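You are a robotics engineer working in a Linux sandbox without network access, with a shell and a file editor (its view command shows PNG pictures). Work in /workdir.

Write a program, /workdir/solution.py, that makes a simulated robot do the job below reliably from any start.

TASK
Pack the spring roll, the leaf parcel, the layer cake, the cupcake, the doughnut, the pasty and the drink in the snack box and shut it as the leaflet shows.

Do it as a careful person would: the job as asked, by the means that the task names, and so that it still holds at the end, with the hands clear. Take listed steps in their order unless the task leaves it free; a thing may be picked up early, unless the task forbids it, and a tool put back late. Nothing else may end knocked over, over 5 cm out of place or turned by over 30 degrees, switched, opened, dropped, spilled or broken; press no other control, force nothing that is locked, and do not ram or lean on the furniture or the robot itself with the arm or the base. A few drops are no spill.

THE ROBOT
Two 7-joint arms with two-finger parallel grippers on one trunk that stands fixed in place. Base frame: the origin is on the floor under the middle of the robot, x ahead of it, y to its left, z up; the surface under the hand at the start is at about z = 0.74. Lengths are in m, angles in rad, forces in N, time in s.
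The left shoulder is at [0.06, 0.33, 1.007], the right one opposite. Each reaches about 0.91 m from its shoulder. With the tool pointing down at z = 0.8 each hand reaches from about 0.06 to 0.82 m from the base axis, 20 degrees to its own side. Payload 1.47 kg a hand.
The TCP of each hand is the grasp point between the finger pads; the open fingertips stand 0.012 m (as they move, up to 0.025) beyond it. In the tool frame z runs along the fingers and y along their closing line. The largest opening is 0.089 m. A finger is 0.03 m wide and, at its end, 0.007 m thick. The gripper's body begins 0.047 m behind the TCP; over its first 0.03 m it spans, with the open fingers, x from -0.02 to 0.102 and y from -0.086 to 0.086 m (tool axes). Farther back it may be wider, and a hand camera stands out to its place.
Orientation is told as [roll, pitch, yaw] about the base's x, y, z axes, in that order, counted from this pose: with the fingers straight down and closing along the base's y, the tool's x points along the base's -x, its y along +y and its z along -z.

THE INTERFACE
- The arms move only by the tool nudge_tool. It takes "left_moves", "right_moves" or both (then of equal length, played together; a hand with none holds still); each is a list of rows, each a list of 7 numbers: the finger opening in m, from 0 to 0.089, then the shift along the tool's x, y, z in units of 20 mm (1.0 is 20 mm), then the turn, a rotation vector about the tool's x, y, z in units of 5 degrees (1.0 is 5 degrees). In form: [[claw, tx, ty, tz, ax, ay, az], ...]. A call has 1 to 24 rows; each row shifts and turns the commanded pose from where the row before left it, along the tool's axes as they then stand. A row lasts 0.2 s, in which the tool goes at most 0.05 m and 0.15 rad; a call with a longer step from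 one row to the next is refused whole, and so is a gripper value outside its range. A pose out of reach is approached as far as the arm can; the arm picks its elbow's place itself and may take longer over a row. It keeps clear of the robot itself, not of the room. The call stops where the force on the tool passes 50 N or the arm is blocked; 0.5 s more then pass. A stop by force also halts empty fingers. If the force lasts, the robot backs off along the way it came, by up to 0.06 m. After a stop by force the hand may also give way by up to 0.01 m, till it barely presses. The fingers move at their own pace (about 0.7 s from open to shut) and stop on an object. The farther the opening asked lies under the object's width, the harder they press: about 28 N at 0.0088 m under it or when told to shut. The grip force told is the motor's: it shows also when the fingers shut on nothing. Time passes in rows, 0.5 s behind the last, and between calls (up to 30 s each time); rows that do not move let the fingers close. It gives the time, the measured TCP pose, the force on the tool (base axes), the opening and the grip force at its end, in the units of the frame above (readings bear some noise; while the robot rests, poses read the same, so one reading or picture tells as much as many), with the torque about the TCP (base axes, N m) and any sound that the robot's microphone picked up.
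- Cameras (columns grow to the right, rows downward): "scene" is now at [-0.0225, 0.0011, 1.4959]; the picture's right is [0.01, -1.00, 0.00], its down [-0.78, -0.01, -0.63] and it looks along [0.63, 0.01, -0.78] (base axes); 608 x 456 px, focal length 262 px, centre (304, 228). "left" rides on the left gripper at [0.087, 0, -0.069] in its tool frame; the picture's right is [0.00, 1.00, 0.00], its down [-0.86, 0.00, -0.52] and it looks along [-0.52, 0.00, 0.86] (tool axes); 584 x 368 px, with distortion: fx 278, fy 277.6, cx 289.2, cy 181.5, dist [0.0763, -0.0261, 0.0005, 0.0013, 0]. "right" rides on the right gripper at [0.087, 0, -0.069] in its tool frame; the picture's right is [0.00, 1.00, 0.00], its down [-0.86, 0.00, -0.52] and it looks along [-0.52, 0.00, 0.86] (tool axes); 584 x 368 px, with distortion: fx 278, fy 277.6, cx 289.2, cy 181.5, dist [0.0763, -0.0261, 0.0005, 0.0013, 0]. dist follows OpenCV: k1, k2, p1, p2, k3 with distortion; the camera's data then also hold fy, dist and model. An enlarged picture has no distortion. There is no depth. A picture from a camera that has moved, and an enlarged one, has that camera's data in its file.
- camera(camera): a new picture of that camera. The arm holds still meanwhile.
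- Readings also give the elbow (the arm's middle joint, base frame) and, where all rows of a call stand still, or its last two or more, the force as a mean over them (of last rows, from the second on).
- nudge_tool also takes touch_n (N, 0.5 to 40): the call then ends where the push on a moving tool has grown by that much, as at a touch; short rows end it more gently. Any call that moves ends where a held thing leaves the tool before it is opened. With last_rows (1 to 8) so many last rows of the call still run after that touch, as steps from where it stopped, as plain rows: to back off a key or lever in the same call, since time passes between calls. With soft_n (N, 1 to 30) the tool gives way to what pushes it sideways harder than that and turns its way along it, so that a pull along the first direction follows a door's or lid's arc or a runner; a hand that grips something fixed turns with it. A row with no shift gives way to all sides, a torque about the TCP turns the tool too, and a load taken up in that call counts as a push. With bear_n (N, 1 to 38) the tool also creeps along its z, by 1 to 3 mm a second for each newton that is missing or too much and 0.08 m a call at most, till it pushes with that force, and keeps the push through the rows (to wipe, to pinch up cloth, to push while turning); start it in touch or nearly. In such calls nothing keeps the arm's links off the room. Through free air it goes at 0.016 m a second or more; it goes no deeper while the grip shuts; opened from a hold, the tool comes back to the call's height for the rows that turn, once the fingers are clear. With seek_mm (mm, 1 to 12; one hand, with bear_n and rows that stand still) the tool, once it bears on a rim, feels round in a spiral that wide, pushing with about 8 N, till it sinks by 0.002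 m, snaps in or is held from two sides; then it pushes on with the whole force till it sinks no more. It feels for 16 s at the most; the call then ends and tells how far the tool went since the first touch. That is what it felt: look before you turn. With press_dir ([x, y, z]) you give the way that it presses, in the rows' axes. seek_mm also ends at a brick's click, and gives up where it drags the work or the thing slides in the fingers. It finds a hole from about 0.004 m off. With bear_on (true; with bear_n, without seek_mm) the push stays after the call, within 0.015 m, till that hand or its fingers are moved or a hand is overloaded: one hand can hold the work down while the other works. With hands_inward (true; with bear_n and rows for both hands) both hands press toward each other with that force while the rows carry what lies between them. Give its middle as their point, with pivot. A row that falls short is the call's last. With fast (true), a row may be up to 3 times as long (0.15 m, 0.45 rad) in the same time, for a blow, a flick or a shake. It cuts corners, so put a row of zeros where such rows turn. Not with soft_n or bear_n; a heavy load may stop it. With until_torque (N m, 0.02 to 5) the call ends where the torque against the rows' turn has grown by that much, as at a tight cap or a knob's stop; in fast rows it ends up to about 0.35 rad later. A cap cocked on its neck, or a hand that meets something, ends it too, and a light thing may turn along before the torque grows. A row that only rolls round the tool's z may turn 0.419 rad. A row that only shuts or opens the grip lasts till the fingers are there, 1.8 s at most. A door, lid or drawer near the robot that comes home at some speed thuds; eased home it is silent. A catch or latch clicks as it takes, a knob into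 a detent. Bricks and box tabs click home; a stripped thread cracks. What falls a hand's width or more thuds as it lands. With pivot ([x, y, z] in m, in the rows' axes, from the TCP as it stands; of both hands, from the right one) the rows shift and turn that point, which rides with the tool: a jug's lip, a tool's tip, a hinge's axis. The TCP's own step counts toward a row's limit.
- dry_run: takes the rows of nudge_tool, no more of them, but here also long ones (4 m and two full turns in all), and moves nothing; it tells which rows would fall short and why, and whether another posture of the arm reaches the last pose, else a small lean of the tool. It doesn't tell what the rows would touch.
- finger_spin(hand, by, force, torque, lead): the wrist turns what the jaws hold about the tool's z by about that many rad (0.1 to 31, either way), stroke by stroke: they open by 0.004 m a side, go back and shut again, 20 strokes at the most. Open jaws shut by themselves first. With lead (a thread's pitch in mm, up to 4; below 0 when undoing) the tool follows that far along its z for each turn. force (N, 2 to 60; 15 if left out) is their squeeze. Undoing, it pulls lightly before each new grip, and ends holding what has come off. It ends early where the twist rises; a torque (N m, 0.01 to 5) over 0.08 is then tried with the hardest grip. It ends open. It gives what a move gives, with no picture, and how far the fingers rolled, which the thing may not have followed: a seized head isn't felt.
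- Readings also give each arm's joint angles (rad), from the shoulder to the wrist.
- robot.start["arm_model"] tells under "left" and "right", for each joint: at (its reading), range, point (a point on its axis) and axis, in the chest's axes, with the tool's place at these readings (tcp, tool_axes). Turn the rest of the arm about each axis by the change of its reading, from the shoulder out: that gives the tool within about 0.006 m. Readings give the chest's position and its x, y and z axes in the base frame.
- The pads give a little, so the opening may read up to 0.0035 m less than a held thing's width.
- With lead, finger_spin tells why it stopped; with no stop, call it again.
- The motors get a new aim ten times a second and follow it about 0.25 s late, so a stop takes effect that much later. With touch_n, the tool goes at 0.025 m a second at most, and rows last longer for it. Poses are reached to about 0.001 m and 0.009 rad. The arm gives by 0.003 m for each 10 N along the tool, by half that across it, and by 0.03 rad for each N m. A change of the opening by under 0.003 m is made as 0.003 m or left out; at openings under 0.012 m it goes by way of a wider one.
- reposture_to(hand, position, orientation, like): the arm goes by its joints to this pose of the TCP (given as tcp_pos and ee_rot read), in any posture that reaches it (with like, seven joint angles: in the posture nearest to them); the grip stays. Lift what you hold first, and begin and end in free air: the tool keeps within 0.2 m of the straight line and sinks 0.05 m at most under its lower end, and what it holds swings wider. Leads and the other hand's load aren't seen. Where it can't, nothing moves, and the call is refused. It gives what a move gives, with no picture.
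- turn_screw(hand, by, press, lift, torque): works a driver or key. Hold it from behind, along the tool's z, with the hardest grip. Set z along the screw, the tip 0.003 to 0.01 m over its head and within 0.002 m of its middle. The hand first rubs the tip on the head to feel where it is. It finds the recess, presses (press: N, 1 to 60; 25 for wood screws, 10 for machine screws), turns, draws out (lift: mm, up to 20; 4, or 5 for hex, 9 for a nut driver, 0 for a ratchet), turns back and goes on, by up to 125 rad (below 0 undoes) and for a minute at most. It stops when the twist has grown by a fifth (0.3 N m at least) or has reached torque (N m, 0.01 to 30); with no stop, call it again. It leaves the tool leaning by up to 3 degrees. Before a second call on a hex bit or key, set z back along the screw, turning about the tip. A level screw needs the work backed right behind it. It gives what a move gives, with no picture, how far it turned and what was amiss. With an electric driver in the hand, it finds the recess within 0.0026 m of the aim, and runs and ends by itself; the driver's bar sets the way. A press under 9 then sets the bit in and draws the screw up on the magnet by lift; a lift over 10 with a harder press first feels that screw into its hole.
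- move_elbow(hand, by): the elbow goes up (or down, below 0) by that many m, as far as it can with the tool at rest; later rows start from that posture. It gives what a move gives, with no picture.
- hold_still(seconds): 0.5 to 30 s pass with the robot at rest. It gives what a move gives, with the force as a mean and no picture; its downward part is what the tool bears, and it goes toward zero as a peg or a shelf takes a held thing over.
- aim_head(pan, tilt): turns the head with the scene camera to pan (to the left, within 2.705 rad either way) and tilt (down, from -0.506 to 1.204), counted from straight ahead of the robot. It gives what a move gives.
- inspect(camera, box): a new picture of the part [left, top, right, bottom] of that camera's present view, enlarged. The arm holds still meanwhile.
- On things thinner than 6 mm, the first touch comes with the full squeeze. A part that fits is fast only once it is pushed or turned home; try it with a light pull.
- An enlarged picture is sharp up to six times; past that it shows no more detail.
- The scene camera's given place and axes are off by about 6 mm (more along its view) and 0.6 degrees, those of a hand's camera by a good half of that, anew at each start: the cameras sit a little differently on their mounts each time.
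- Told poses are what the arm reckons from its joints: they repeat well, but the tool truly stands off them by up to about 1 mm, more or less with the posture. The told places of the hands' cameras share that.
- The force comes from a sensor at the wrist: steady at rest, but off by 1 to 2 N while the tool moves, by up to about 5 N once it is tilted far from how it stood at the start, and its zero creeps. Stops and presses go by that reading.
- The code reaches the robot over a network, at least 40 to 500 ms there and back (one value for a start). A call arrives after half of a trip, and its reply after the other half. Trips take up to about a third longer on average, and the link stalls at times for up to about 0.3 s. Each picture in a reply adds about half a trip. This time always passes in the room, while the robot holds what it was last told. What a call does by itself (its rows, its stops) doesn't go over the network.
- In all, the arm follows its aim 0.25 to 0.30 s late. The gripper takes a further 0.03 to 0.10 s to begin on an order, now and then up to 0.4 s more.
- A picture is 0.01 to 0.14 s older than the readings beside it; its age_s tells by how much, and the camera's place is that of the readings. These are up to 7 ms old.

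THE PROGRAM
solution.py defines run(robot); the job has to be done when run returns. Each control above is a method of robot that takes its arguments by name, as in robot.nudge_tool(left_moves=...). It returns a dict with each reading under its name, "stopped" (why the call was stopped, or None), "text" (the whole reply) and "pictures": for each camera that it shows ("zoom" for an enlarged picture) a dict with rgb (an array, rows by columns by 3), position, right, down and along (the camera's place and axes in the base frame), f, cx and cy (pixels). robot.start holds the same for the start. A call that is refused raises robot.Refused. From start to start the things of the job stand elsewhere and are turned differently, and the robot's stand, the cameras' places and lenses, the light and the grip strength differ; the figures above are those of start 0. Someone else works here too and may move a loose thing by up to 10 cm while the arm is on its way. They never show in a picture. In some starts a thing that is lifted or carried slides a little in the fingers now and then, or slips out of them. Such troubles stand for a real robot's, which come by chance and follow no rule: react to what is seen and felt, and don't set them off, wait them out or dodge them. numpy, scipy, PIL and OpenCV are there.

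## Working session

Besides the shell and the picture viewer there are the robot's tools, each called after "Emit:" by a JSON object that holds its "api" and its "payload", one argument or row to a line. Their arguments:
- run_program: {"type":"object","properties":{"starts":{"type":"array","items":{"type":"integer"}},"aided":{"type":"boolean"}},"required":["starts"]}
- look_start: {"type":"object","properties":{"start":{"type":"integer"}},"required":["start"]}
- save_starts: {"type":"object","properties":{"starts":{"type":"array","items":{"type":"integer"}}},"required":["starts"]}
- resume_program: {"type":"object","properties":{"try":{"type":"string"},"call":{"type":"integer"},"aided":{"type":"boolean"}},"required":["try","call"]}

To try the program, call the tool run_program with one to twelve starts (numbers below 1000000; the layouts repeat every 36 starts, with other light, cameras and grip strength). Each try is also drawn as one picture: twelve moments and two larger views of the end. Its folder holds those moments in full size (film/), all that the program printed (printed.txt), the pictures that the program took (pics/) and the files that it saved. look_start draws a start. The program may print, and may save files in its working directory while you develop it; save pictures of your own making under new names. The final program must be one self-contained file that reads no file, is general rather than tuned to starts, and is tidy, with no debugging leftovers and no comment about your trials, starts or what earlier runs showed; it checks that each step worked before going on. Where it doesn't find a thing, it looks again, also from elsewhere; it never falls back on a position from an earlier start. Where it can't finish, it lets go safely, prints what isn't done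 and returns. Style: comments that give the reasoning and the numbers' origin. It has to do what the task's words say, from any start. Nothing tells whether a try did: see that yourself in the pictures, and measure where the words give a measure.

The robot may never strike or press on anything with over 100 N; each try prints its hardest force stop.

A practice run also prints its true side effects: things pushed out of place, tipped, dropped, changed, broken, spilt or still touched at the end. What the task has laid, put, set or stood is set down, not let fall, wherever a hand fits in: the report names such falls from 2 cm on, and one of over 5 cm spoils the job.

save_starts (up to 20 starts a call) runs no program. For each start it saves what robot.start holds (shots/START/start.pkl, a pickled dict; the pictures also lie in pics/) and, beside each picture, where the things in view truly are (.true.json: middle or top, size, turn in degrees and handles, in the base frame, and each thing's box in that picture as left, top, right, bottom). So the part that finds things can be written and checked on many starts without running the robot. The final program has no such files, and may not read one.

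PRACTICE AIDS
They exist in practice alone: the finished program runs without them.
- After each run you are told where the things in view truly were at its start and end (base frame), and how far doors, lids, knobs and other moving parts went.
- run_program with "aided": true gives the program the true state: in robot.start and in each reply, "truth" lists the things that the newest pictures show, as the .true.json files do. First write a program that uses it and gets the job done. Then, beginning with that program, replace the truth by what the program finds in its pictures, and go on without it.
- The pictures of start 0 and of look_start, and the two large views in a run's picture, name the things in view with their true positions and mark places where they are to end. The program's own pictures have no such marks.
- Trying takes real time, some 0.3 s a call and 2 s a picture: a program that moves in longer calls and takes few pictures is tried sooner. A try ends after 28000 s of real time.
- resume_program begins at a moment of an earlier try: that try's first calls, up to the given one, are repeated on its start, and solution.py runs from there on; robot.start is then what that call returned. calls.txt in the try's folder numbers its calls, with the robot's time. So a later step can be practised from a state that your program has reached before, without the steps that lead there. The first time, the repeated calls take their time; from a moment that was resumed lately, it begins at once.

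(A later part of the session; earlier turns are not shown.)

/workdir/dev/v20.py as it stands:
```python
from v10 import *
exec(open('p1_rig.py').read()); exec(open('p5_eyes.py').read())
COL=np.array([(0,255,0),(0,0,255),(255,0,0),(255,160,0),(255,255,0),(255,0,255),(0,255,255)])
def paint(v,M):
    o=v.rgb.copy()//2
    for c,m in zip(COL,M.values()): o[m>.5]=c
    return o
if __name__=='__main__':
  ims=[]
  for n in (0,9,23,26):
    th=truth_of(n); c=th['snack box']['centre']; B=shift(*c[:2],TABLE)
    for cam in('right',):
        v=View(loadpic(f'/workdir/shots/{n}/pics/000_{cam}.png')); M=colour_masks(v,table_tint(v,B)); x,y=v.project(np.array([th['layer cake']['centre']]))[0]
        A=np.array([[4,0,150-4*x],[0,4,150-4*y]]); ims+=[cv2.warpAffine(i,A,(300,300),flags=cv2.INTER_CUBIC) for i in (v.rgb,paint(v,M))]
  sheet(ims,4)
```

```bash
cd /workdir/dev; sed -n 1,290p p6_pack.py
```

```text
# ---------------------------------------------------------------- the job

class Hands:
    """Moves that the packing and the shutting share."""

    def __init__(self, rig, eyes):
        self.rig, self.eyes, self.scene, self.plan = rig, eyes, eyes.scene, Planner(rig)

    def go(self, hand, ways, balls, slabs, costs=0.0, load=np.zeros((0, 4)), work=(), least=.001):
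        """Takes the hand to the first pose of the cheapest of the ways that it can follow; gives its number, or None.
        work: more slabs, which the ways themselves may touch."""
        postures, strain = self.plan.postures(hand, ways, balls, slabs, least)
        costs = costs + strain + .1 * np.abs(postures - self.rig.joints(hand)).max(1)
        moving = np.r_[hand_balls(self.rig.gap[hand]), load]
        for best in np.argsort(costs)[:3]:
            if np.isfinite(costs[best]) and self.plan.travel(hand, postures[best], ways[best, 0], moving, [*slabs, *work]):
                return best
        return None

    def face(self, hand, point, far, yaws=range(0, 360, 30)):
        """Aims the hand's camera at the point from about so far off, with the box not in between, if it can."""
        choices = np.array(list(product(yaws, (0, -20, 15), (1, .8, 1.2))))
        poses = np.array([shift(*point) @ turn(z=yaw * DEG) @ turn(y=pitch * DEG) @ DOWN
                          @ shift(*-CAMERA[:3, 3] - share * far * CAMERA[:3, 2]) for yaw, pitch, share in choices])
        sight = point + np.linspace(.1, 1, 60)[:, None] * ((poses @ CAMERA)[:, None, :3, 3] - point)
        costs = np.where(clearance(self.scene.lid() + self.scene.tray(), sight, 0) > .008, 0, np.inf)
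        costs += np.abs(choices[:, 1]) / 100 + np.abs(choices[:, 2] - 1)
        wide = hand_balls(self.rig.gap[hand]) + [0, 0, 0, .025]
        return self.go(hand, poses[:, None], wide, self.scene.slabs(), costs) is not None

    def withdraw(self, hand):
        """Draws the hand back to its own side, over the table's near edge."""
        x, y, _ = self.rig.pose(hand)[:3, 3]
        if x < .36 and SIDE[hand] * y > .31:
            return
        poses = np.array([shift(.33, SIDE[hand] * y, 1.02) @ turn(z=yaw * DEG) @ DOWN
                          for y in (.36, .32) for yaw in range(0, 360, 45)])
        if self.go(hand, poses[:, None], hand_balls(self.rig.gap[hand]), self.scene.slabs()) is None:
            raise Stuck(f"the {hand} arm finds no way back")

    def make_way(self, hand):
        self.withdraw(OTHER[hand])

    def slide_box(self, place):
        """Pinches the top of a side wall (these are double, and stiff lengthwise) and slides the box to place."""
        rig, scene, gap = self.rig, self.scene, .035

        def way(hold):
            return [shift(z=.07) @ scene.box @ hold] + [blend(scene.box, place, s) @ hold for s in (0, .5, 1)]

        holds = np.array([shift(-.025, side * .103, RIM - .02) @ turn(y=pitch * DEG) @ DOWN @ shift(z=-tip_depth(0))
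                          for side in (1, -1) for pitch in (0, -10)])
        ways, balls, slabs = np.array([way(hold) for hold in holds]), hand_balls(gap), scene.room() + scene.food_slabs()
        across = {hand: .3 * (holds[:, 1, 3] * SIDE[hand] < 0) for hand in HANDS}
        hand = min(HANDS, key=lambda h: (self.plan.postures(h, ways, balls, slabs)[1] + across[h]).min())
        self.make_way(hand)
        rig.fingers(**{hand: gap})
        best = self.go(hand, ways, balls, slabs, across[hand], work=scene.tray() + scene.lid())
        if best is None:
            raise Stuck("no hand gets to the box's side")
        before = scene.box
        self.eyes.look(hand)
        if apart(before, scene.box) > .02:
            return
        over, at, _, there = way(holds[best])
        rig.glide(hand, over)
        if rig.glide(hand, at, .02):
            rig.fingers(**{hand: 0})
            if .003 < rig.now[hand + "_width"] < .012:  # the wall reads 0.007
                rig.glide(hand, there, .01)
                scene.move_box(rig.aim[hand] @ inverse(holds[best]))
            rig.fingers(**{hand: gap})
        rig.glide(hand, shift(z=.07) @ rig.aim[hand])
        self.eyes.look(hand)


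Grip = namedtuple("Grip", "pose yaw width skew gap cost")


def grips(food):
    """Ways to hold a food: the tool's pose in its axes, the width between the fingers, the angle by which they turn it
    as they close, their opening on the way down, and how ill the grip suits."""
    if food.length == food.width:
        choices = [(yaw, 0, 0, 0, food.width) for yaw in range(0, 360, 15)]
    else:  # across it: in its middle or a little short of that, with a sideways lean, or askew; else by its ends
        choices = [(yaw, *way, food.width) for yaw in (0, 180) for way in
                   [(0, 0, 0), (0, .009, 0)] + [(roll, 0, 0) for roll in (-10, 10, -18, 18)] + [(0, 0, skew) for skew in (-20, 20, -35, 35)]]
        choices += [(yaw, 0, 0, 0, food.length) for yaw in (90, 270)]
    for (yaw, roll, short, skew, width), pitch in product(choices, (0, -10, 10, -20, 20, -30, 30, -40, 40, -52, 52)):
        T = turn(z=yaw * DEG) @ shift(-short) @ turn(y=pitch * DEG) @ turn(x=roll * DEG) @ DOWN
        # The pads' middle line goes through the food's middle, and their lowest corner is at the height of tips.
        tips = (.003 if roll else food.tips) + .016 * abs(np.sin(pitch * DEG)) + (width / 2 + .012) * abs(T[2, 1])
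        pads = (tips + food.height) / 2
        T[:3, 3] += [0, 0, pads] + T[:3, 2] * ((tips - pads) / T[2, 2] - tip_depth(width))
        gap = min(width + .022 + .0005 * abs(skew), .089)  # the pads' corners take 0.7 mm a degree
        kind = "lean" if roll else "ends" if width > food.width else "plain"
        yield Grip(T, yaw * DEG, width, skew * DEG, gap, abs(pitch) / 50 + (abs(pitch) > 45) + (roll / 12) ** 2 + 20 * short
                   + abs(skew) / 15 + 2 * (kind == "ends") + 4 * (kind == food.shuns))


def righting_grips(food, pose):
    """Ways to hold a toppled food, by the ends of the line that it has rolled about. pitch counts from the food's own
    top: up to 52 degrees the hand can then set it upright, and from farther round at least on its side."""
    yaws = range(0, 360, 30) if upside_down(pose) else [90]
    for yaw, pitch, about in product(yaws, (32, 42, 52, 70, 90, 135), (180, 0)):
        T = shift(z=(food.tips + food.height) / 2) @ turn(z=yaw * DEG) @ turn(y=pitch * DEG) @ turn(z=about * DEG) @ DOWN
        cost = .5 + abs(pitch - 42) / 40 + 2 * (pitch > 52) + .5 * (about == 0)  # else the camera looks from low down
        yield Grip(T @ shift(z=.005 - tip_depth(food.length)), yaw * DEG, food.length, 0, min(food.length + .022, .089), cost)


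Option = namedtuple("Option", "cost hand grip straight")  # straight: it can go into the box as it is held
LOOSE = .008    # the fingers' opening beyond the food's width on letting go
BRUSH = -.004   # a pushing hand may brush the card, which gives
HOVER = .095    # how high over its place a food travels: the rim and a finger's width


def holding(grip):
    """The hand both as it holds and as it lets go."""
    return np.r_[hand_balls(grip.width), hand_balls(min(grip.width + LOOSE, .089))]


def pick_way(food, grip):
    tool = food @ turn(z=grip.skew) @ grip.pose
    return [tool @ shift(z=-.08), tool @ shift(z=-.035), tool, shift(z=.03) @ tool]


def put_way(tool):
    return [shift(z=HOVER) @ tool, shift(z=HOVER / 2) @ tool, tool]


def off_walls(food, pose, place):
    """The nearest place (box axes) at which a food, turned like pose, leaves 7 mm for the flap and the wings."""
    reach = np.abs(pose[:2, :2]) @ [food.length / 2 - food.corner, food.width / 2 - food.corner] + food.corner
    return np.clip(place, reach - [BACK - .008, .093], [BACK, .093] - reach)


class Packer(Hands):
    def __init__(self, rig, eyes):
        super().__init__(rig, eyes)
        self.seen = ()        # the foods in the last picture of the box
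        self.least = .001     # the clearance that a pick needs
        self.unseen = None    # where the last pick lost sight of its food
        self.slips = dict.fromkeys(FOODS, 0)

    # -- looking round

    def survey(self):
        """Measures the box and the leaflet from near by, and finds the foods."""
        scene = self.scene
        self.make_way("right")
        if self.face("right", apply(scene.box, [(.01, 0, RIM)])[0], .26, yaws=(0, 30, -30)):
            self.eyes.look("right")
        scene.bench = scene.box
        for far in (.45, .35):
            if scene.leaflet is None and self.face("right", apply(scene.bench, [(.17, -.27, .03)])[0], far, yaws=(0, 20, -20)):
                self.eyes.find_leaflet("right")
        if self.face("left", apply(scene.bench, [(.12, .18, 0)])[0], .4):
            self.eyes.look("left")
        self.search(*FOODS)

    def search(self, *names):
        """Looks from more and more places until these foods are found: behind the box, in it, and round it;
        then from the far side of each, for one that has toppled away from the robot."""
        places = [self.scene.box @ shift(*place) for place in ((.2, .06), (.2, -.1), (-.01, 0))]
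        places += [self.scene.bench @ shift(u, v) for u in (-.18, .05, .25) for v in (-.25, 0, .25)]
        for yaws, place in product((range(-90, 91, 30), range(120, 241, 30)), [None] + places):
            if all(name in self.scene.foods for name in names):
                return
            if place is None:
                for hand in HANDS:
                    self.withdraw(hand)
                self.eyes.look("scene")
                continue
            for hand in sorted(HANDS, key=lambda h: -SIDE[h] * place[1, 3]):
                self.make_way(hand)
                if self.face(hand, place[:3, 3] + [0, 0, .02], .3, yaws):
                    self.eyes.look(hand)
                    break

    def confirm(self, names, seen=()):
        """Looks into the box from the front and the sides until these foods have shown; those that don't are forgotten."""
        missing = set(names) - set(seen)
        for hand, yaws in (("right", (0, 30)), ("left", (-60, -90)), ("right", (60, 90))):
            if missing:
                print('   confirm', missing)  #D
                self.make_way(hand)
                if self.face(hand, apply(self.scene.box, [(-.01, 0, .06)])[0], .22, yaws):
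                    missing -= self.eyes.look(hand)
        for name in missing:
            self.scene.forget(name)

    # -- choosing

    @staticmethod
    def spot(scene, name):
        """The free place nearest to the food's own where an upright hand can set it down in the box, and the room
        that it leaves all round, up to 3 mm."""
        food = FOODS[name]
        grip = next(grips(food))
        near = np.add(food.spots[0], sorted(product(np.arange(-12, 13) * .003, repeat=2), key=np.linalg.norm))
        places = np.array([scene.box @ shift(u, v, FLOOR) for u, v in off_walls(food, np.eye(4), near)])
        hand, load = holding(grip), food_balls(food, np.eye(4))
        room = np.minimum(clearance(scene.slabs(name), apply(places @ grip.pose, hand[:, :3]), hand[:, 3]),
                          clearance(scene.tray() + scene.food_slabs(name), apply(places, load[:, :3]), load[:, 3]))
        room = np.minimum(room, .003)
        return places[room.argmax()], room.max()

    def options(self, scene, name, among=None):
        """All ways to take the food, the best first."""
        slabs, (spot, room), found = scene.slabs(name), self.spot(scene, name), []
        food, pose = FOODS[name], scene.foods[name]
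        among = among or list(product(HANDS, grips(food) if upright(pose) else righting_grips(food, pose)))
        for hand, gap in sorted({(hand, grip.gap) for hand, grip in among}):
            some = [grip for h, grip in among if (h, grip.gap) == (hand, gap)]
            ways = np.array([pick_way(pose, grip) for grip in some])
            picks = self.plan.postures(hand, ways, hand_balls(gap), slabs, self.least)
            some = [(q, cost + grip.cost, grip) for q, cost, grip in zip(*picks, some) if np.isfinite(cost)]
            if some:
                ways = np.array([put_way(spot @ turn(z=-grip.yaw) @ grip.pose) for *_, grip in some])
                for (q, cost, grip), end, put in zip(some, *self.plan.postures(hand, ways, holding(some[0][2]), slabs, room - .002)):
                    straight = np.isfinite(put) and grip.cost < .4
                    found.append(Option(cost + (.05 * np.abs(end - q).max() if straight else 1.3), hand, grip, straight))
        return sorted(found, key=lambda option: option.cost)

    def room_for(self, name, worst, least):
        """Where the lid keeps the hand off a food: a place for the box, at least so far off, that costs less than worst,
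        the slabs that the box sweeps on its way, and the foods in that way."""
        scene = self.scene
        boxless = scene.with_box(shift(z=-1) @ scene.box)
        among = [(option.hand, option.grip) for option in self.options(boxless, name)[:40]]
        loose = {other: food_balls(FOODS[other], pose) for other, pose in scene.foods.items() if scene.in_box(other) is None}
        places = []
        for du, dv in product(np.arange(0, -.21, -.04), np.arange(-.12, .13, .04)):
            place = scene.bench @ shift(du, dv)
            swept = [slab(blend(scene.box, place, s), (-BACK, -.106, 0), (BACK, .106, RIM)) for s in np.linspace(0, 1, 9)]
            blocking = [other for other, b in loose.items()
                        if clearance(swept[1:], b[:, :3], b[:, 3]) < min(.012, clearance(swept[:1], b[:, :3], b[:, 3]))]
            wing = apply(place, [(BACK, -.16, RIM + .06), (BACK, -.16, RIM + .12)])
            # Nearer than 0.39, or in front of a shoulder, the wrist can't stand as the packing needs it.
            if place[0, 3] > .39 and abs(place[1, 3]) < .19 and apart(place, scene.box) > least \
                    and name not in blocking and clearance(scene.room(), wing, 0) > .02:
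                places.append((.7 + 4 * apart(place, scene.box) + 1.2 * len(blocking), place, swept, blocking))
        best = None
        for cost, place, swept, blocking in sorted(places, key=lambda p: p[0]):
            if among and cost + .7 < worst:
                options = self.options(scene.with_box(place), name, among)
                if options and cost + options[0].cost < worst and all(self.options(scene, other) for other in blocking):
                    worst, best = cost + options[0].cost, (place, swept, blocking)
        return best

    # -- doing

    def reach(self, name, options):
        """Takes an open hand over the food by one of the best options; gives that, or None."""
        for option in options[:1] + options[2:9:3]:
            gap = option.grip.gap
            self.make_way(option.hand)
            self.rig.fingers(**{option.hand: gap})
            way = np.array([pick_way(self.scene.foods[name], option.grip)])
            if self.go(option.hand, way, hand_balls(gap), self.scene.slabs(name), work=self.scene.food_slabs(), least=self.least) is not None:
                return option
        return None

    def squeeze(self, hand, name, grip):
        """Closes in the least steps that the fingers take, as a fast closing dents, until they press on the food.
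        One that has slipped out on lifting is held a step or two firmer."""
        width = grip.width
        for opening in np.arange(width + .009, grip.gap - .012, .006)[::-1] if grip.skew else ():
            self.rig.fingers(**{hand: opening})
        for more in (0, .0009, .0018, .003, .005, .007)[min(self.slips[name], 2):]:
            gap = width - FOODS[name].squeeze - more
            for opening in np.arange(gap, width - more + FINGER_STEP, FINGER_STEP)[::-1]:
                self.rig.fingers(**{hand: opening})
            f0 = self.rig.now[hand + '_finger_force']  #D
            if self.rig.grips(hand):
                if more or f0 > 4 and name != 'drink': print('   gap %.1f w %.1f' % (gap * 1000, self.rig.now[hand + '_width'] * 1000), f0, self.rig.now[hand + '_finger_force'])  #D
                return True
        return False

    def pick(self, name, hand, grip):
        """From over the food, goes down in two steps with a look before each and after them, as it may be moved
        meanwhile; then lifts it. Gives the grip as it turned out, or None with the hand back up and empty."""
        rig, scene = self.rig, self.scene
        gap, top = rig.gap[hand], rig.aim[hand]
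        dazzled = self.unseen is not None and apart(self.unseen, scene.foods[name]) < .006  # it was there after all
        for stage, leeway in enumerate((.025, .012, .008)):
            before, seen = scene.foods[name], name in self.eyes.look(hand)
            food = scene.foods[name]
```

```bash
cd /workdir/dev; sed -n 291,560p p6_pack.py; cat p7_shut.py
```

```text
            if not (seen or dazzled) or apart(before, food) > leeway or np.linalg.norm(rotvec(inverse(before) @ food)) > 20 * leeway:
                print('   moved at stage', stage, seen, apart(before, food).round(3))  #D
                break
            way = np.array(pick_way(food, grip))
            if stage < 2 and not self.plan.open_to(hand, way, hand_balls(gap), scene.slabs(name), self.least - .003):
                print('   blocked at stage', stage)  #D
                break
            if stage == 0:
                top = way[0]
                rig.glide(hand, top)
                rig.glide(hand, way[1], .02)
            elif stage == 1:
                if not rig.glide(hand, way[2], touch_n=4):
                    break
            elif self.squeeze(hand, name, grip):
                # The fingers centre it and set it square; along the pads it stays where it was seen.
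                low, along = rig.aim[hand], np.array([np.cos(grip.yaw), np.sin(grip.yaw), 0])
                off = along @ ((inverse(food @ turn(z=grip.skew)) @ low)[:3, 3] - grip.pose[:3, 3])
                grip = grip._replace(pose=shift(*off * along) @ grip.pose)
                rig.glide(hand, shift(z=.03) @ low, .015)
                sag = self.eyes.sag(hand, name, grip.pose)
                if sag is not None and sag < .007:
                    if scene.in_box(name) is not None:
                        rig.glide(hand, shift(z=HOVER) @ low)
                    return grip
                print('   on lifting', sag)  #D
                self.slips[name] += 1
                if sag is not None:  # it hangs by its top edge, and is better taken anew
                    rig.glide(hand, shift(z=sag - .002) @ low, .003, touch_n=2)
                    scene.foods[name] = food @ turn(z=grip.skew)
        rig.fingers(**{hand: gap})
        rig.glide(hand, top)
        if name not in self.eyes.look(hand):
            scene.forget(name)
        self.unseen = None if seen else before
        return None

    def put(self, name, hand, grip, places, costs=0.0, least=.001):
        """Carries the food to the best of places(), and sets it down there. Tells whether the hand is free again."""
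        rig, scene = self.rig, self.scene
        load = food_balls(FOODS[name], inverse(grip.pose))
        for _ in range(4):
            ways = np.array([put_way(place @ grip.pose) for place in places()])
            best = self.go(hand, ways, holding(grip), scene.slabs(name), costs, load, least=least)
            sag = self.eyes.sag(hand, name, grip.pose)
            if sag is None:
                print('   lost on the way')  #D
                return True
            if best is None or apart(ways[best, 2], places()[best] @ grip.pose) > .02:
                continue
            place = places()[best]
            tool = shift(z=sag) @ place @ grip.pose
            rig.glide(hand, shift(z=HOVER) @ tool)
            if rig.glide(hand, shift(z=.012) @ tool, touch_n=4):
                rig.glide(hand, shift(z=-.002 - sag / 2) @ tool, .003, touch_n=2)
            down = rig.aim[hand][2, 3] - tool[2, 3] < .015  # stopped higher up, it would stand on another food or fall
            if sag > .004 or rig.aim[hand][2, 3] - tool[2, 3] > .004: print('   sag', sag, 'over', (rig.aim[hand][2, 3] - tool[2, 3]).round(3))  #D
            if down:
                rig.fingers(**{hand: min(grip.width + LOOSE, .089)})
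                scene.foods[name] = place
            rig.glide(hand, shift(z=HOVER) @ tool)
            if down:
                self.seen = self.eyes.look(hand)
                return True
        return False

    def set_aside(self, name, hand, grip, keep_free=()):
        """Sets the food down on the open table, where an upright hand can take it."""
        scene = self.scene
        spots = np.array([shift(x, y, TABLE) for x in np.arange(.32, .63, .05) for y in np.arange(-.35, .36, .05)])
        slabs = scene.slabs(name)[1:] + list(keep_free)
        room = clearance(slabs, spots[:, None, :3, 3] + [[0, 0, .03], [0, 0, .12]], np.array([.04, .07]))
        room[(inverse(scene.bench) @ spots)[:, 0, 3] < -.29] = 0  # the table's edge is 0.365 from where the box stood
        room[np.abs((inverse(scene.box) @ spots)[:, :2, 3]).max(1) < .11] = 0
        costs = np.linalg.norm(spots[:, :2, 3] - [.42, .1 * SIDE[hand]], axis=1) * 3 + .02 / np.clip(room, 1e-4, .06)
        some = np.argsort(costs)[:10]
        toppled = not upright(scene.foods[name])
        lying = rests(name)[:2 if toppled else 1]  # on its side again, if it can't be righted in one go
        choices = list(product(some, range(0, 360, 30), lying))
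        places = [spots[i] @ turn(z=yaw * DEG) @ rest @ turn(z=np.pi / 2 - grip.yaw) for i, yaw, rest in choices]
        costs = np.array([costs[i] + 6 * (not upright(rest)) for i, _, rest in choices])
        # In righting, a pad's corner may meet the table some mm before the food does.
        if not self.put(name, hand, grip, lambda: places, costs, -.006 if toppled else .001):
            raise Stuck(f"there's no way to a place for the {name}")

    def push_ways(self, name, goal):
        """The opening, the tool's ways (over it, behind it, at the goal, backed off) and their costs for a push over
        the box's floor. The edges of two fingers keep a round food on course, and set a long one square."""
        box, food, start = self.scene.box, FOODS[name], self.scene.in_box(name)
        course = np.arctan2(*np.subtract(goal, start[:2, 3])[::-1])
        yaw, gap = course - wrap(course, 90 * DEG) * 2 / 3, .026
        first = last = np.sqrt(food.width ** 2 - gap ** 2) / 2  # from the food's middle back to the fingers
        # The hand leans toward the robot to stay off the lid.
        choices = [(about, share * lean, lean, 0) for about, share, lean in product((0, 180), (0, 1), (0, 7, 12, 17, 28, 32))]
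        if food.length > food.width:
            yaw, gap = course - wrap(course, 90 * DEG), .016
            skew = heading(start) - yaw
            first = (food.length * abs(np.cos(skew)) + food.width * abs(np.sin(skew))) / 2
            last = (food.length if abs(np.cos(skew)) > .7 else food.width) / 2
            if abs(np.sin(yaw)) > .7:  # in the box's front the hand only fits with a finger's back ahead, rolled off the wall
                choices += [(about, 0, 0, roll) for about in (90, 270) for roll in (6, 12)]
        ahead, balls = np.array([np.cos(yaw), np.sin(yaw)]), hand_balls(gap)

        def tool(place, behind, about, lean, roll=0):
            T = shift(*place - (behind + (gap / 2 + .0115 if about % 180 else .016)) * ahead) @ turn(y=-lean * DEG) \
                @ turn(x=roll * DEG * ahead[1]) @ turn(z=yaw + about * DEG) @ DOWN @ shift(z=-tip_depth(gap))
            return box @ shift(z=FLOOR + .006 - (apply(T, balls[:, :3])[:, 2] - balls[:, 3]).min()) @ T

        ways = [[shift(z=HOVER) @ tool(start[:2, 3], first, about, early), tool(start[:2, 3], first + .005, about, early),
                 tool(goal, last, about, lean, roll), tool(goal, last + .005, about, lean, roll)]
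                for about, early, lean, roll in choices]
        return gap, np.array(ways), np.array(choices)[:, 2] / 100

    def enter(self, name, gap, ways, costs):
        """Takes the handier hand, with this opening, to the start of one of the ways into the box; gives both."""
        rig, balls, slabs = self.rig, hand_balls(gap), self.scene.slabs(name)
        totals = {hand: (self.plan.postures(hand, ways, balls, slabs, BRUSH)[1] + costs).min()
                  + .5 * (apart(rig.pose(hand), ways[0, 0]) > .15) for hand in HANDS}
        hand = min(totals, key=totals.get)
        if np.isfinite(totals[hand]):
            self.make_way(hand)
            rig.fingers(**{hand: gap})
            best = self.go(hand, ways, balls, slabs, costs, least=BRUSH)
            if best is not None:
                return hand, ways[best]
        print('  no push', name)  #D
        return None, None

    def leave(self, hand, name, place):
        """Takes the hand out of the box, and looks whether the food did get to this place."""
        pose = self.scene.in_box(name)
        self.scene.foods[name] = self.scene.box @ shift(*place - pose[:2, 3]) @ pose
        self.rig.glide(hand, shift(z=HOVER) @ self.rig.aim[hand])
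        self.seen = self.eyes.look(hand)

    def push(self, name, goal):
        rig, (hand, way) = self.rig, self.enter(name, *self.push_ways(name, goal))
        if hand:
            _, behind, there, off = way
            done = rig.glide(hand, behind, touch_n=4) and rig.glide(hand, there, .007)
            if done:
                rig.glide(hand, off)
            self.leave(hand, name, goal if done else self.scene.in_box(name)[:2, 3])
        return bool(hand)

    def drag(self, name, goal):
        """Where no finger fits behind a food, the shut fingers draw it along by its top; 1.3 N on it is enough."""
        rig, box, start = self.rig, self.scene.box, self.scene.in_box(name)[:2, 3]
        end = goal + .002 * (goal - start) / np.linalg.norm(goal - start)  # the first 2 mm only shear it
        choices = np.array(list(product(range(0, 360, 90), (0, 15, 30))))
        ways = np.array([[box @ shift(*place, FLOOR + FOODS[name].height + up) @ turn(y=-lean * DEG) @ turn(z=yaw * DEG)
                          @ DOWN @ shift(z=-tip_depth(0)) for place, up in ((start, .07), (start, 0), (end, 0))]
                         for yaw, lean in choices])
        hand, way = self.enter(name, 0, ways, choices[:, 1] / 30)
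        if hand:
            rig.glide(hand, shift(z=.03) @ way[1])
            idle = rig.bears(hand)
            rig.glide(hand, way[1], .002, touch_n=2)
            for _ in range(12):  # so light a force can only be read at rest
                if rig.bears(hand) > idle + 1.3:
                    break
                rig.glide(hand, shift(z=-.0007) @ rig.aim[hand])
            print('  drag', name, ((goal - start) * 1e3).round(), (rig.aim[hand] - way[1])[2, 3].round(4), round(rig.bears(hand) - idle, 1))  #D
            rig.glide(hand, shift(*(way[2] - way[1])[:3, 3]) @ rig.aim[hand], .004)
            self.leave(hand, name, goal)
        return bool(hand)

    def stow(self, name):
        """Takes a food that lies in the box to its own place, by way of those of its spots that lie ahead of it."""
        tell(self, name, 'set')  #D
        food, pose = FOODS[name], self.scene.in_box(name)
        nearest = np.linalg.norm(food.spots - pose[:2, 3], axis=1).argmin()
        for spot in food.spots[max(nearest, 1):] or food.spots:
            for _ in range(2):
                pose = self.scene.in_box(name)
                if pose is None:
                    return
                goal = off_walls(food, pose, spot)
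                if np.linalg.norm(pose[:2, 3] - goal) < .008:
                    break
                if not (len(food.spots) > 1 and self.push(name, goal) or self.drag(name, goal)):
                    break
                tell(self, name, 'pushed')  #D

    def astray(self, name):
        """Whether a food in the box lies toppled, crosswise, or far from where it is meant to."""
        food, pose = FOODS[name], self.scene.in_box(name)
        places = np.array([(inverse(self.scene.box) @ self.spot(self.scene, name)[0])[:2, 3], *food.spots])
        return np.linalg.norm(places - pose[:2, 3], axis=1).min() > .025 or not upright(pose) \
            or food.length > food.width and abs(wrap(heading(pose), np.pi)) > 25 * DEG

    def pack(self, name):
        scene, cramped, misses = self.scene, False, 0
        self.least, self.unseen = .001, None
        for attempt in range(12):
            self.search(name)
            if name not in scene.foods:
                raise Stuck(f"the {name} can't be found")
            inside = scene.in_box(name) is not None
            if inside and not (attempt < 8 and self.astray(name) and self.options(scene, name)):
                tell(self, name, 'set') if len(FOODS[name].spots) == 1 else 0  #D
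                return self.stow(name) if len(FOODS[name].spots) > 1 else None
            for other in FOODS:
                if other != name and scene.in_box(other) is not None and self.spot(scene, name)[1] < 0:
                    self.stow(other)
            options = [] if cramped else self.options(scene, name)
            cost = options[0].cost if options else np.inf
            room = self.room_for(name, cost, .06 if cramped else .02) if cost > 2.8 and not inside else None
            taken, keep_free = name, ()
            if room:
                place, keep_free, blocking = room
                print(name, 'room', (inverse(scene.bench) @ place)[:2, 3].round(2), blocking)  #D
                if not blocking:
                    self.slide_box(place)
                    cramped = False
                    continue
                taken, options = blocking[0], self.options(scene, blocking[0])
            option = self.reach(taken, options[misses // 3 * 4:] or options)  # after three misses, other grips
            cramped = option is None and bool(options) and not cramped
            if option is None:  # next, with the box elsewhere, or so close by things that the hand may brush them
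                print('   no route')  #D
                self.least = max(self.least - .003, -.008)
                continue
            _, hand, grip, straight = option
            print(taken[:5], hand[0], '%.1f %.1f' % (option.cost, grip.cost), 'ok' if straight else 'aside\n', *(['room %.0f' % (self.spot(scene, name)[1] * 1000)] if self.spot(scene, name)[1] < .003 else []), end='')  #D
            grip = self.pick(taken, hand, grip)
            if grip is None:
                misses += 1
                continue
            if straight and taken == name and self.put(name, hand, grip, lambda: [self.spot(scene, name)[0] @ turn(z=-grip.yaw)],
                                                       least=self.spot(scene, name)[1] - .006):
                if scene.in_box(name) is not None:
                    self.confirm([name], self.seen)
            else:
                self.set_aside(taken, hand, grip, keep_free)
        raise Stuck(f"the {name} didn't get into the box")

    def clear_slots(self):
        """The flap and the wings reach nearly to the floor, so no food may lie against the front or a side."""
        for name in [*FOODS] * 2:
            pose = self.scene.in_box(name)
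            if pose is not None:
                goal = off_walls(FOODS[name], pose, pose[:2, 3])
                if np.linalg.norm(goal - pose[:2, 3]) > .003:
                    self.drag(name, goal)

    def pack_all(self):
        """Packs them in their order, brings the box back to where it stood, and sees that they are all in it."""
        scene = self.scene
        for _ in range(3):
            for name in FOODS:
                if scene.in_box(name) is None:
                    self.pack(name)
            self.confirm(FOODS, self.seen)
            self.clear_slots()
            for _ in range(3):
                if apart(scene.box, scene.bench) > .02 or abs(heading(inverse(scene.bench) @ scene.box)) > 8 * DEG:
                    self.slide_box(scene.bench)
            if all(scene.in_box(name) is not None for name in FOODS):
                return
        raise Stuck("not all the food stays in the box")


WINGS_IN = 94 * DEG  # a little past square, so that they pass inside the side walls
LID_HALF = 38 * DEG  # the wings are caught behind the walls here, and there is still room for fingers on them
LID_SHUT = 91 * DEG  # arm and card give by a degree
FLAP_IN = 126 * DEG  # from 102 degrees on, the flap's tip swings inside the front wall; the rest is to spare
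LEVER = .045         # from the flap's crease to each fingertip
WING_LEANS = np.array([12, 22, 32])  # the more the hand leans, the farther off the box may stand
WING_STEPS = [(0, fold) for fold in np.linspace(0, WINGS_IN, 20)] + [(lid, WINGS_IN) for lid in np.linspace(0, LID_HALF, 21)]


def wing_pinch(box, lid, fold, side, lean, place=(.042, .109)):
    """Holds a wing by its faces, with the fingertips at place (out, along the lid; by default its top corner).
    The hand leans outward from the lid's direction by lean degrees."""
    return wing_frame(box, lid, fold, side) @ shift(0, side * place[0], place[1]) @ turn(x=-side * lean * DEG) \
        @ turn(z=side * 90 * DEG) @ DOWN @ shift(z=-tip_depth(0))


def wing_way(box, side, lean):
    """Down on the open wing, in with it, and on with the lid."""
    way = [wing_pinch(box, *step, side, lean) for step in WING_STEPS]
    return [way[0] @ shift(z=-.05)] + way


def wing_holds(box, side):
    """Ways to a folded wing from the front, about level: 0.01 over the rim, and as far under the flap tip's arc."""
    return np.array([[wing_pinch(box, LID_HALF, 89 * DEG, side, lean, (.044, .07)) @ shift(z=-back) for back in (.08, 0)]
                     for lean in (52, 49)])


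def flap_vee(box, lid, fold, about, lift=0.0):
    """A row with one fingertip on the flap's back. From a right angle on, the other one lies on the lid, and
    the hand points along the middle of that V: so neither slides on the card, which would drag the box."""
    half = (np.pi - max(fold, 90 * DEG)) / 2
    T, gap = lid_frame(box, lid) @ turn(y=min(half, 20 * DEG + fold / 3)), 2 * LEVER * np.sin(half)
    T[:3, 3] = apply(flap_frame(box, lid, fold), [(.001 + lift, 0, LEVER)])[0]
    return T @ shift(gap / 2) @ turn(z=about) @ DOWN @ shift(z=-tip_depth(gap)), gap


def lid_press(box, lid, lean, gap, about):
    """A row with the rear fingertip where flap_vee leaves it on the lid."""
    T = box @ turn(y=-lean)
    T[:3, 3] = apply(lid_frame(box, lid), [(.001, 0, LID - LEVER)])[0]
    return T @ shift(-gap / 2) @ turn(z=about) @ DOWN @ shift(z=-tip_depth(gap)), gap


def tuck_rows(box, about):
    """The rows that fold the flap, and those that then lower the lid: up to 72 degrees with the flap held in,
    and, as its tip is then behind the front wall, the rest of the way with one finger on the lid."""
    lids = np.linspace(LID_HALF, 72 * DEG, 20)
    gap = flap_vee(box, 0, FLAP_IN, about)[1]
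    return ([flap_vee(box, LID_HALF, 0, about, lift) for lift in (.06, .04, .02, .01)]
            + [flap_vee(box, LID_HALF, fold, about) for fold in np.linspace(0, FLAP_IN, 24)],
            [flap_vee(box, lid, FLAP_IN, about) for lid in lids]
            + [lid_press(box, lids[-1], lean, gap, about) for lean in np.linspace(lids[-1] - (np.pi - FLAP_IN) / 2, 0, 8)]
            + [lid_press(box, lids[-1], 0, wider, about) for wider in np.linspace(gap, .065, 4)]
            + [lid_press(box, lid, 0, .065, about) for lid in np.linspace(lids[-1], LID_SHUT, 12)])


class Shutter(Hands):
    def play(self, ways, what):
        if not self.rig.follow(ways):
            print(self.rig.now['text'][:300])  #D
            raise Stuck(f"something stopped the hand at {what}")

    def get_to(self, hand, ways, what, costs=0.0):
        """Like go, for ways that touch the box. Where there's no route, it tries again from the hand's own side."""
        for _ in range(2):
            best = self.go(hand, ways, hand_balls(self.rig.gap[hand]), self.scene.room(), costs, work=self.scene.slabs())
            if best is not None:
                return best
            self.withdraw(hand)
        raise Stuck(f"the {hand} hand doesn't get to {what}")

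    def pinched(self):
        return all(.001 < self.rig.now[hand + "_width"] < .005 for hand in HANDS)  # a wing reads 0.0019

    def pinch_wings(self):
        """Gives each hand's way from there."""
        rig, scene, leans = self.rig, self.scene, {}
        rig.fingers(left=.03, right=.03)
        for _ in range(4):
            box = scene.box
            for hand in HANDS:
                ways = np.array([wing_way(box, SIDE[hand], lean)[::4] for lean in WING_LEANS])
                leans[hand] = WING_LEANS[self.get_to(hand, ways, "its wing", WING_LEANS / 20)]
            for hand in HANDS:
                self.eyes.look(hand)
            if apart(box, scene.box) < .01:
                ways = {hand: wing_way(scene.box, SIDE[hand], leans[hand]) for hand in HANDS}
                if rig.follow({hand: [(blend(rig.aim[hand], way[1], s), .03) for s in (.4, .7, 1)]
                               for hand, way in ways.items()}, touch_n=4):
                    rig.fingers(left=0, right=0)
                    if self.pinched():
                        return ways
                print('pinch', [rig.now[h + '_width'] for h in HANDS])  #D
                for hand in HANDS:
                    self.let_go_wing(hand)
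        raise Stuck("the fingers don't get hold of the wings")

    def fold_wings(self):
        """Folds both wings in, and lowers the lid by them until they are behind the side walls."""
        ways = self.pinch_wings()
        self.scene.folds = LID_HALF, WINGS_IN, 0
        self.play({hand: [(T, 0) for T in way[1:]] for hand, way in ways.items()}, "the wings")
        if not self.pinched():
            raise Stuck("a wing slipped out of the fingers")

    def let_go_wing(self, hand):
        self.rig.fingers(**{hand: .03})
        self.rig.glide(hand, self.rig.aim[hand] @ shift(z=-.06))

    def step_aside(self, hand):
        """Lets go of the wing and moves off to the side, where the wrist has room to turn."""
        self.let_go_wing(hand)
        self.rig.glide(hand, shift(y=SIDE[hand] * .1) @ self.rig.aim[hand])

    def tuck_flap(self):
        """The flap takes 2 N to fold, which would swing the lid and shift the box: one hand holds both by a wing."""
        rig, scene = self.rig, self.scene
        box, room = scene.box, scene.room()
        choices = [tuck_rows(box, about * DEG) for about in (90, -90)]
        tucks = np.array([[T for T, _ in (fold + lower)[::3]] for fold, lower in choices])
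        holder, folder = min((HANDS, HANDS[::-1]), key=lambda hands:
                             self.plan.postures(hands[0], wing_holds(box, SIDE[hands[0]]), hand_balls(.03), room)[1].min()
                             + self.plan.postures(hands[1], tucks, hand_balls(.05), room)[1].min())
        self.step_aside(holder)
        holds = wing_holds(box, SIDE[holder])
        out, hold = holds[self.get_to(holder, holds, "the folded wing")]
        rig.glide(holder, hold, .015)
        rig.fingers(**{holder: 0})
        if not self.pinched():
            raise Stuck("the fingers don't get hold of the folded wing")
        self.step_aside(folder)
        rig.fingers(**{folder: choices[0][0][0][1]})
        fold, lower = choices[self.get_to(folder, tucks, "the flap")]
        self.play({folder: fold}, "the flap")
        scene.folds = LID_HALF, WINGS_IN, FLAP_IN
        rig.fingers(**{holder: .016})
        rig.glide(holder, out, .015)
        self.withdraw(holder)
        self.play({folder: lower}, "the lid")
        rig.glide(folder, shift(z=.08) @ rig.aim[folder])
        scene.folds = 90 * DEG, 90 * DEG, 90 * DEG

    def looks_shut(self):
        self.make_way("right")
        self.rig.fingers(right=.089)
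        return self.face("right", apply(self.scene.box, [(-.02, 0, RIM)])[0], .25, yaws=(0,)) and self.eyes.sees_shut("right")

    def press_lid(self):
        self.rig.fingers(right=.065)
        ways = np.array([[shift(z=up) @ lid_press(self.scene.box, LID_SHUT, 0, .065, about * DEG)[0] for up in (.08, 0)]
                         for about in (90, -90)])
        over, down = ways[self.get_to("right", ways, "the lid")]
        self.rig.glide("right", down, touch_n=8)
        self.rig.glide("right", over)

    def shut(self):
        for hand in HANDS:
            self.withdraw(hand)
        self.fold_wings()
        self.tuck_flap()
        self.withdraw("right")
        if not self.looks_shut():
            self.press_lid()
            if not self.looks_shut():
                raise Stuck("the lid doesn't lie flush with its wings and flap inside")
        self.withdraw("right")


def let_go(rig):
    """Lowers a food that is still held until it rests, opens the fingers a little and draws them back."""
    for hand in HANDS:
        if rig.gap[hand] > .02 and not rig.empty(hand):
            rig.glide(hand, shift(z=TABLE + tip_depth(0) - rig.aim[hand][2, 3]) @ rig.aim[hand], touch_n=2)
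        rig.fingers(**{hand: max(rig.gap[hand] + LOOSE, .03)})
        rig.glide(hand, rig.aim[hand] @ shift(z=-.08), touch_n=5)


def run(robot):
    rig, scene = Rig(robot), Scene(np.eye(4))
    try:
        eyes = Eyes(rig)
        scene, packer = eyes.scene, Packer(rig, eyes)
        packer.survey()
        report(eyes)  #D
        packer.pack_all()
        Shutter(rig, eyes).shut()
    except (Stuck, robot.Refused) as trouble:
        let_go(rig)
        left_out = [name for name in FOODS if scene.in_box(name) is None]
        print(f"Stopped, as {trouble}. Not packed: {', '.join(left_out) or 'nothing'}. The box isn't shut.")
    else:
        print("All seven are in the box, and it is shut.")
```

```bash
cd /workdir; ls; ls -d */ | head; cat dev/e25.py; cat dev/v29.py dev/v30.py dev/data.py; ls runs 2>/dev/null | tail -5
```

```text
dev
mont.py
pics
runs
shots
solution.py
start0
tab.py
tab2.py
tags.py
dev/
pics/
runs/
shots/
start0/

def topple(P,name,rest,h):
    rig,sc,eyes=P.rig,P.scene,P.eyes; food=FOODS[name]
    for _ in range(3):
        P.search(name)
        G=[g for g in righting_grips(food,np.diag([1,-1,-1,1.]) if food.length==food.width else np.eye(4)) if g.cost<1.3]
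        G=[g._replace(pose=shift(z=.004*(name in('doughnut','layer cake')))@g.pose) for g in G]
        o=P.reach(name,P.options(sc,name,list(product(HANDS,G))))
        if o is None: print('no reach'); return
        g=P.pick(name,o.hand,o.grip)
        if g: break
    h=o.hand
    spots=np.array([shift(x,y,TABLE) for x in np.arange(.40,.6,.04) for y in np.arange(-.35,.36,.04) if y*SIDE[h]>-.1])
    room=clearance(sc.slabs(name)[1:],spots[:,None,:3,3]+[[0,0,.03]],np.array([.03])); s=spots[room.argmax()]
    pl=[s@turn(z=y*DEG)@rest@turn(z=np.pi/2-g.yaw) for y in range(0,360,30)]
    print('put',P.put(name,h,g,lambda:pl,least=-.004)); rig.call('hold_still',seconds=3); eyes.look(h)
    print(name,TRUTH.get(name),'booked',sc.foods[name][:3,3].round(3) if name in sc.foods else None)
    sc.forget(name); P.withdraw(h)
def right(P,name):
    rig,sc,eyes=P.rig,P.scene,P.eyes
    for _ in range(4):
        P.search(name)
        if name not in sc.foods: print('not found'); return
        T=sc.foods[name]; t=TRUTH[name]
        print(' found t%d'%rig.now['t'],'tilt %.0f/%s'%(np.arccos(np.clip(T[2,2],-1,1))/DEG,t['tilt']),'err',((apply(T,[(0,0,FOODS[name].height/2)])[0]-t['centre'])*1e3).round())
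        if upright(T) and t['tilt']<20: return
        o=P.reach(name,P.options(sc,name))
        if o is None: print('no reach'); return
        print(' grip',o.hand,round(o.cost,1),o.grip.cost)
        g=P.pick(name,o.hand,o.grip)
        if g: P.set_aside(name,o.hand,g)
def run(robot):
    rig=Rig(robot); eyes=Eyes(rig); sc=eyes.scene; P=Packer(rig,eyes); P.survey()
    for name in ('cupcake','doughnut','doughnut2','layer cake'):
        try: two=name[-1]=='2'; name=name.rstrip('2'); topple(P,name,rests(name)[1],'left'); two and flip(P,name); right(P,name)
        except Stuck as e: print(e); let_go(rig)
def flip(P,name):
    rig,sc,eyes=P.rig,P.scene,P.eyes; food=FOODS[name]
    for _ in range(3):
        P.search(name); G=[g for g in righting_grips(food,sc.foods[name]) if g.cost>4.5]
        o=P.reach(name,P.options(sc,name,list(product(HANDS,G))))
        if o is None: print('no reach'); return
        g=P.pick(name,o.hand,o.grip)
        if g: break
    s=shift(*sc.foods[name][:2,3],TABLE); pl=[s@turn(z=y*DEG)@rests(name)[2] for y in range(0,360,30)]
    print('flip',P.put(name,o.hand,g,lambda:pl,least=-.008),TRUTH[name]['tilt']); sc.forget(name); P.withdraw(o.hand)
from v20 import *
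import types
def true3(n,t):
    return t
def mk(e,W):
    ey=Eyes.__new__(Eyes); S=e['scene']; sc=ey.scene=Scene(S['box']); sc.bench=S['bench']; sc.leaflet=S['leaflet']; sc.foods=dict(S['foods']); return ey
if __name__=='__main__':
  r,n=sys.argv[1:3]; E,W=setup(r); ims=[]
  for i,e in enumerate(E):
    t=e['truth'].get(n)
    if t and t['tilt']>20 and n in e['seen'] and len(ims)<24 and e['now']['t']>float(sys.argv[3]):
        v=view_of(e); M=colour_masks(v,W[e['camera']]); x,y=v.project(np.array([t['centre']]))[0]
        if not(0<x<v.rgb.shape[1] and 0<y<v.rgb.shape[0]): continue
        ey=mk(e,W); sc=ey.scene; sc.forget(n); c=e['camera']
        S=list(ey.seek(v,M,n,sc.room()[2:]+sc.tray()+sc.lid()+sc.food_slabs()+(finger_slabs(e['aim'][c],e['gap'][c]) if c!='scene' else [])))
        k=min(8*apart(v.pose,shift(*t['centre'])),6)
        A=np.array([[k,0,100-k*x],[0,k,100-k*y]]); im=np.hstack([cv2.warpAffine(k_,A,(200,200),flags=cv2.INTER_CUBIC) for k_ in (v.rgb,paint(v,M))]); cv2.putText(im,'%d %s'%(i,e['tag']),(3,12),0,.45,(255,255,0))
        for j,s in enumerate(sorted(S,key=lambda s:-s.match)[:4]):
            cv2.putText(im,'%.0f m%.2f s%.2f e%.0f'%(np.arccos(np.clip(s.pose[2,2],-1,1))/DEG,s.match,s.share,np.linalg.norm(apply(s.pose,[(0,0,FOODS[n].height/2)])[0]-t['centre'])*1e3),(203,150+14*j),0,.45,(255,255,255))
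        ims.append(im)
  print(len(ims)); sheet(ims[:16],4)
from v29 import *
ims=[]
for r in sys.argv[1:]:
  E,W=setup(r)
  for i,e in enumerate(E):
    if e['tag'].startswith('pick') and e['tag'][-1] in '012':
        n=' '.join(e['tag'].split()[2:-1]); c=e['camera']
        if n not in e['scene']['foods'] or (i and E[i-1]['tag']==e['tag']): continue
        v=view_of(e); M=colour_masks(v,W[c]); sc=mk(e,W).scene; P=sc.foods[n]
        s=fit_food(v,M,n,P,sc.room()[2:]+sc.tray()+sc.lid()+sc.food_slabs(n)+finger_slabs(e['aim'][c],e['gap'][c]))
        if s.match>.62 and s.share>.27 and apart(P,s.pose)<.01: continue
        o=paint(v,M); H=v.project(colour_hull(n,P)); cv2.polylines(o,[cv2.convexHull(np.int32(H))],True,(255,255,255))
        im=np.hstack([v.rgb[:,120:460],o[:,120:460]]); im=cv2.resize(im,None,fx=.58,fy=.58,interpolation=cv2.INTER_AREA)
        cv2.putText(im,'%s:%d %s m%.2f s%.2f d%.0f'%(r[-2:],i,e['tag'][5:],s.match,s.share,apart(P,s.pose)*1e3),(3,12),0,.45,(255,255,0)); ims.append(im)
print(len(ims)); sheet(ims[:16],4)
from util import *
def entries(run):
    d=f'/workdir/runs/{run}'; L=pickle.load(open(d+'/log.pkl','rb'))
    P=sorted((p for p in glob.glob(d+'/pics/*.png') if not os.path.basename(p).startswith('000_')),key=lambda p:int(os.path.basename(p).split('_')[0]))
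    out=[]; i=0
    for e in L:   # pictures taken by angs() aren't logged: match by the camera's name and time
        while i<len(P):
            j=json.load(open(P[i][:-4]+'.json')); i+=1
            if P[i-1].endswith(e['camera']+'.png') and (e['camera']=='scene' or np.linalg.norm(np.array(j['position'])-e['now'][e['camera']+'_tcp_pos'])<.12) and abs(j.get('time_s',e['now']['t'])-e['now']['t'])<.3:
                e['file']=P[i-1]; e['run']=run; out.append(e); break
    M={h:mount_of(View(loadpic(f'{d}/pics/000_{h}.png'))) for h in HANDS}
    for e in out: e['mount']=M.get(e['camera'],np.eye(4))
    return out
src=open('/workdir/dev/p5_eyes_aided.py').read(); exec(src[:src.index('class Eyes')])
def mount_of(view):
    edges = apply(inverse(CAMERA), FINGER_EDGES.reshape(-1, 3)).reshape(-1, 2, 3)
    pose, score = fit_edges(view, edges, view.told, [.012, .012, .012, 0, 0, .001], .002, .0001)
    return inverse(pose) @ view.told
def view_of(e): return View(loadpic(e['file']),e['mount'])
def true_pose(t): return shift(*t['centre'][:2],t['foot_top_z'][0])@turn(z=t['yaw']*DEG)
if __name__=='__main__':
    for r in ['030_start0','030_start28','030_start1','030_start9','027_start13','025_start13']:
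        E=entries(r); print(r,len(E),len(glob.glob(f'/workdir/runs/{r}/pics/*.png')),len(pickle.load(open(f'/workdir/runs/{r}/log.pkl','rb'))))
    print(open(E[0]['file'][:-4]+'.json').read())
055_start71
056_start61
056_start66
057_start65
058_start64
```

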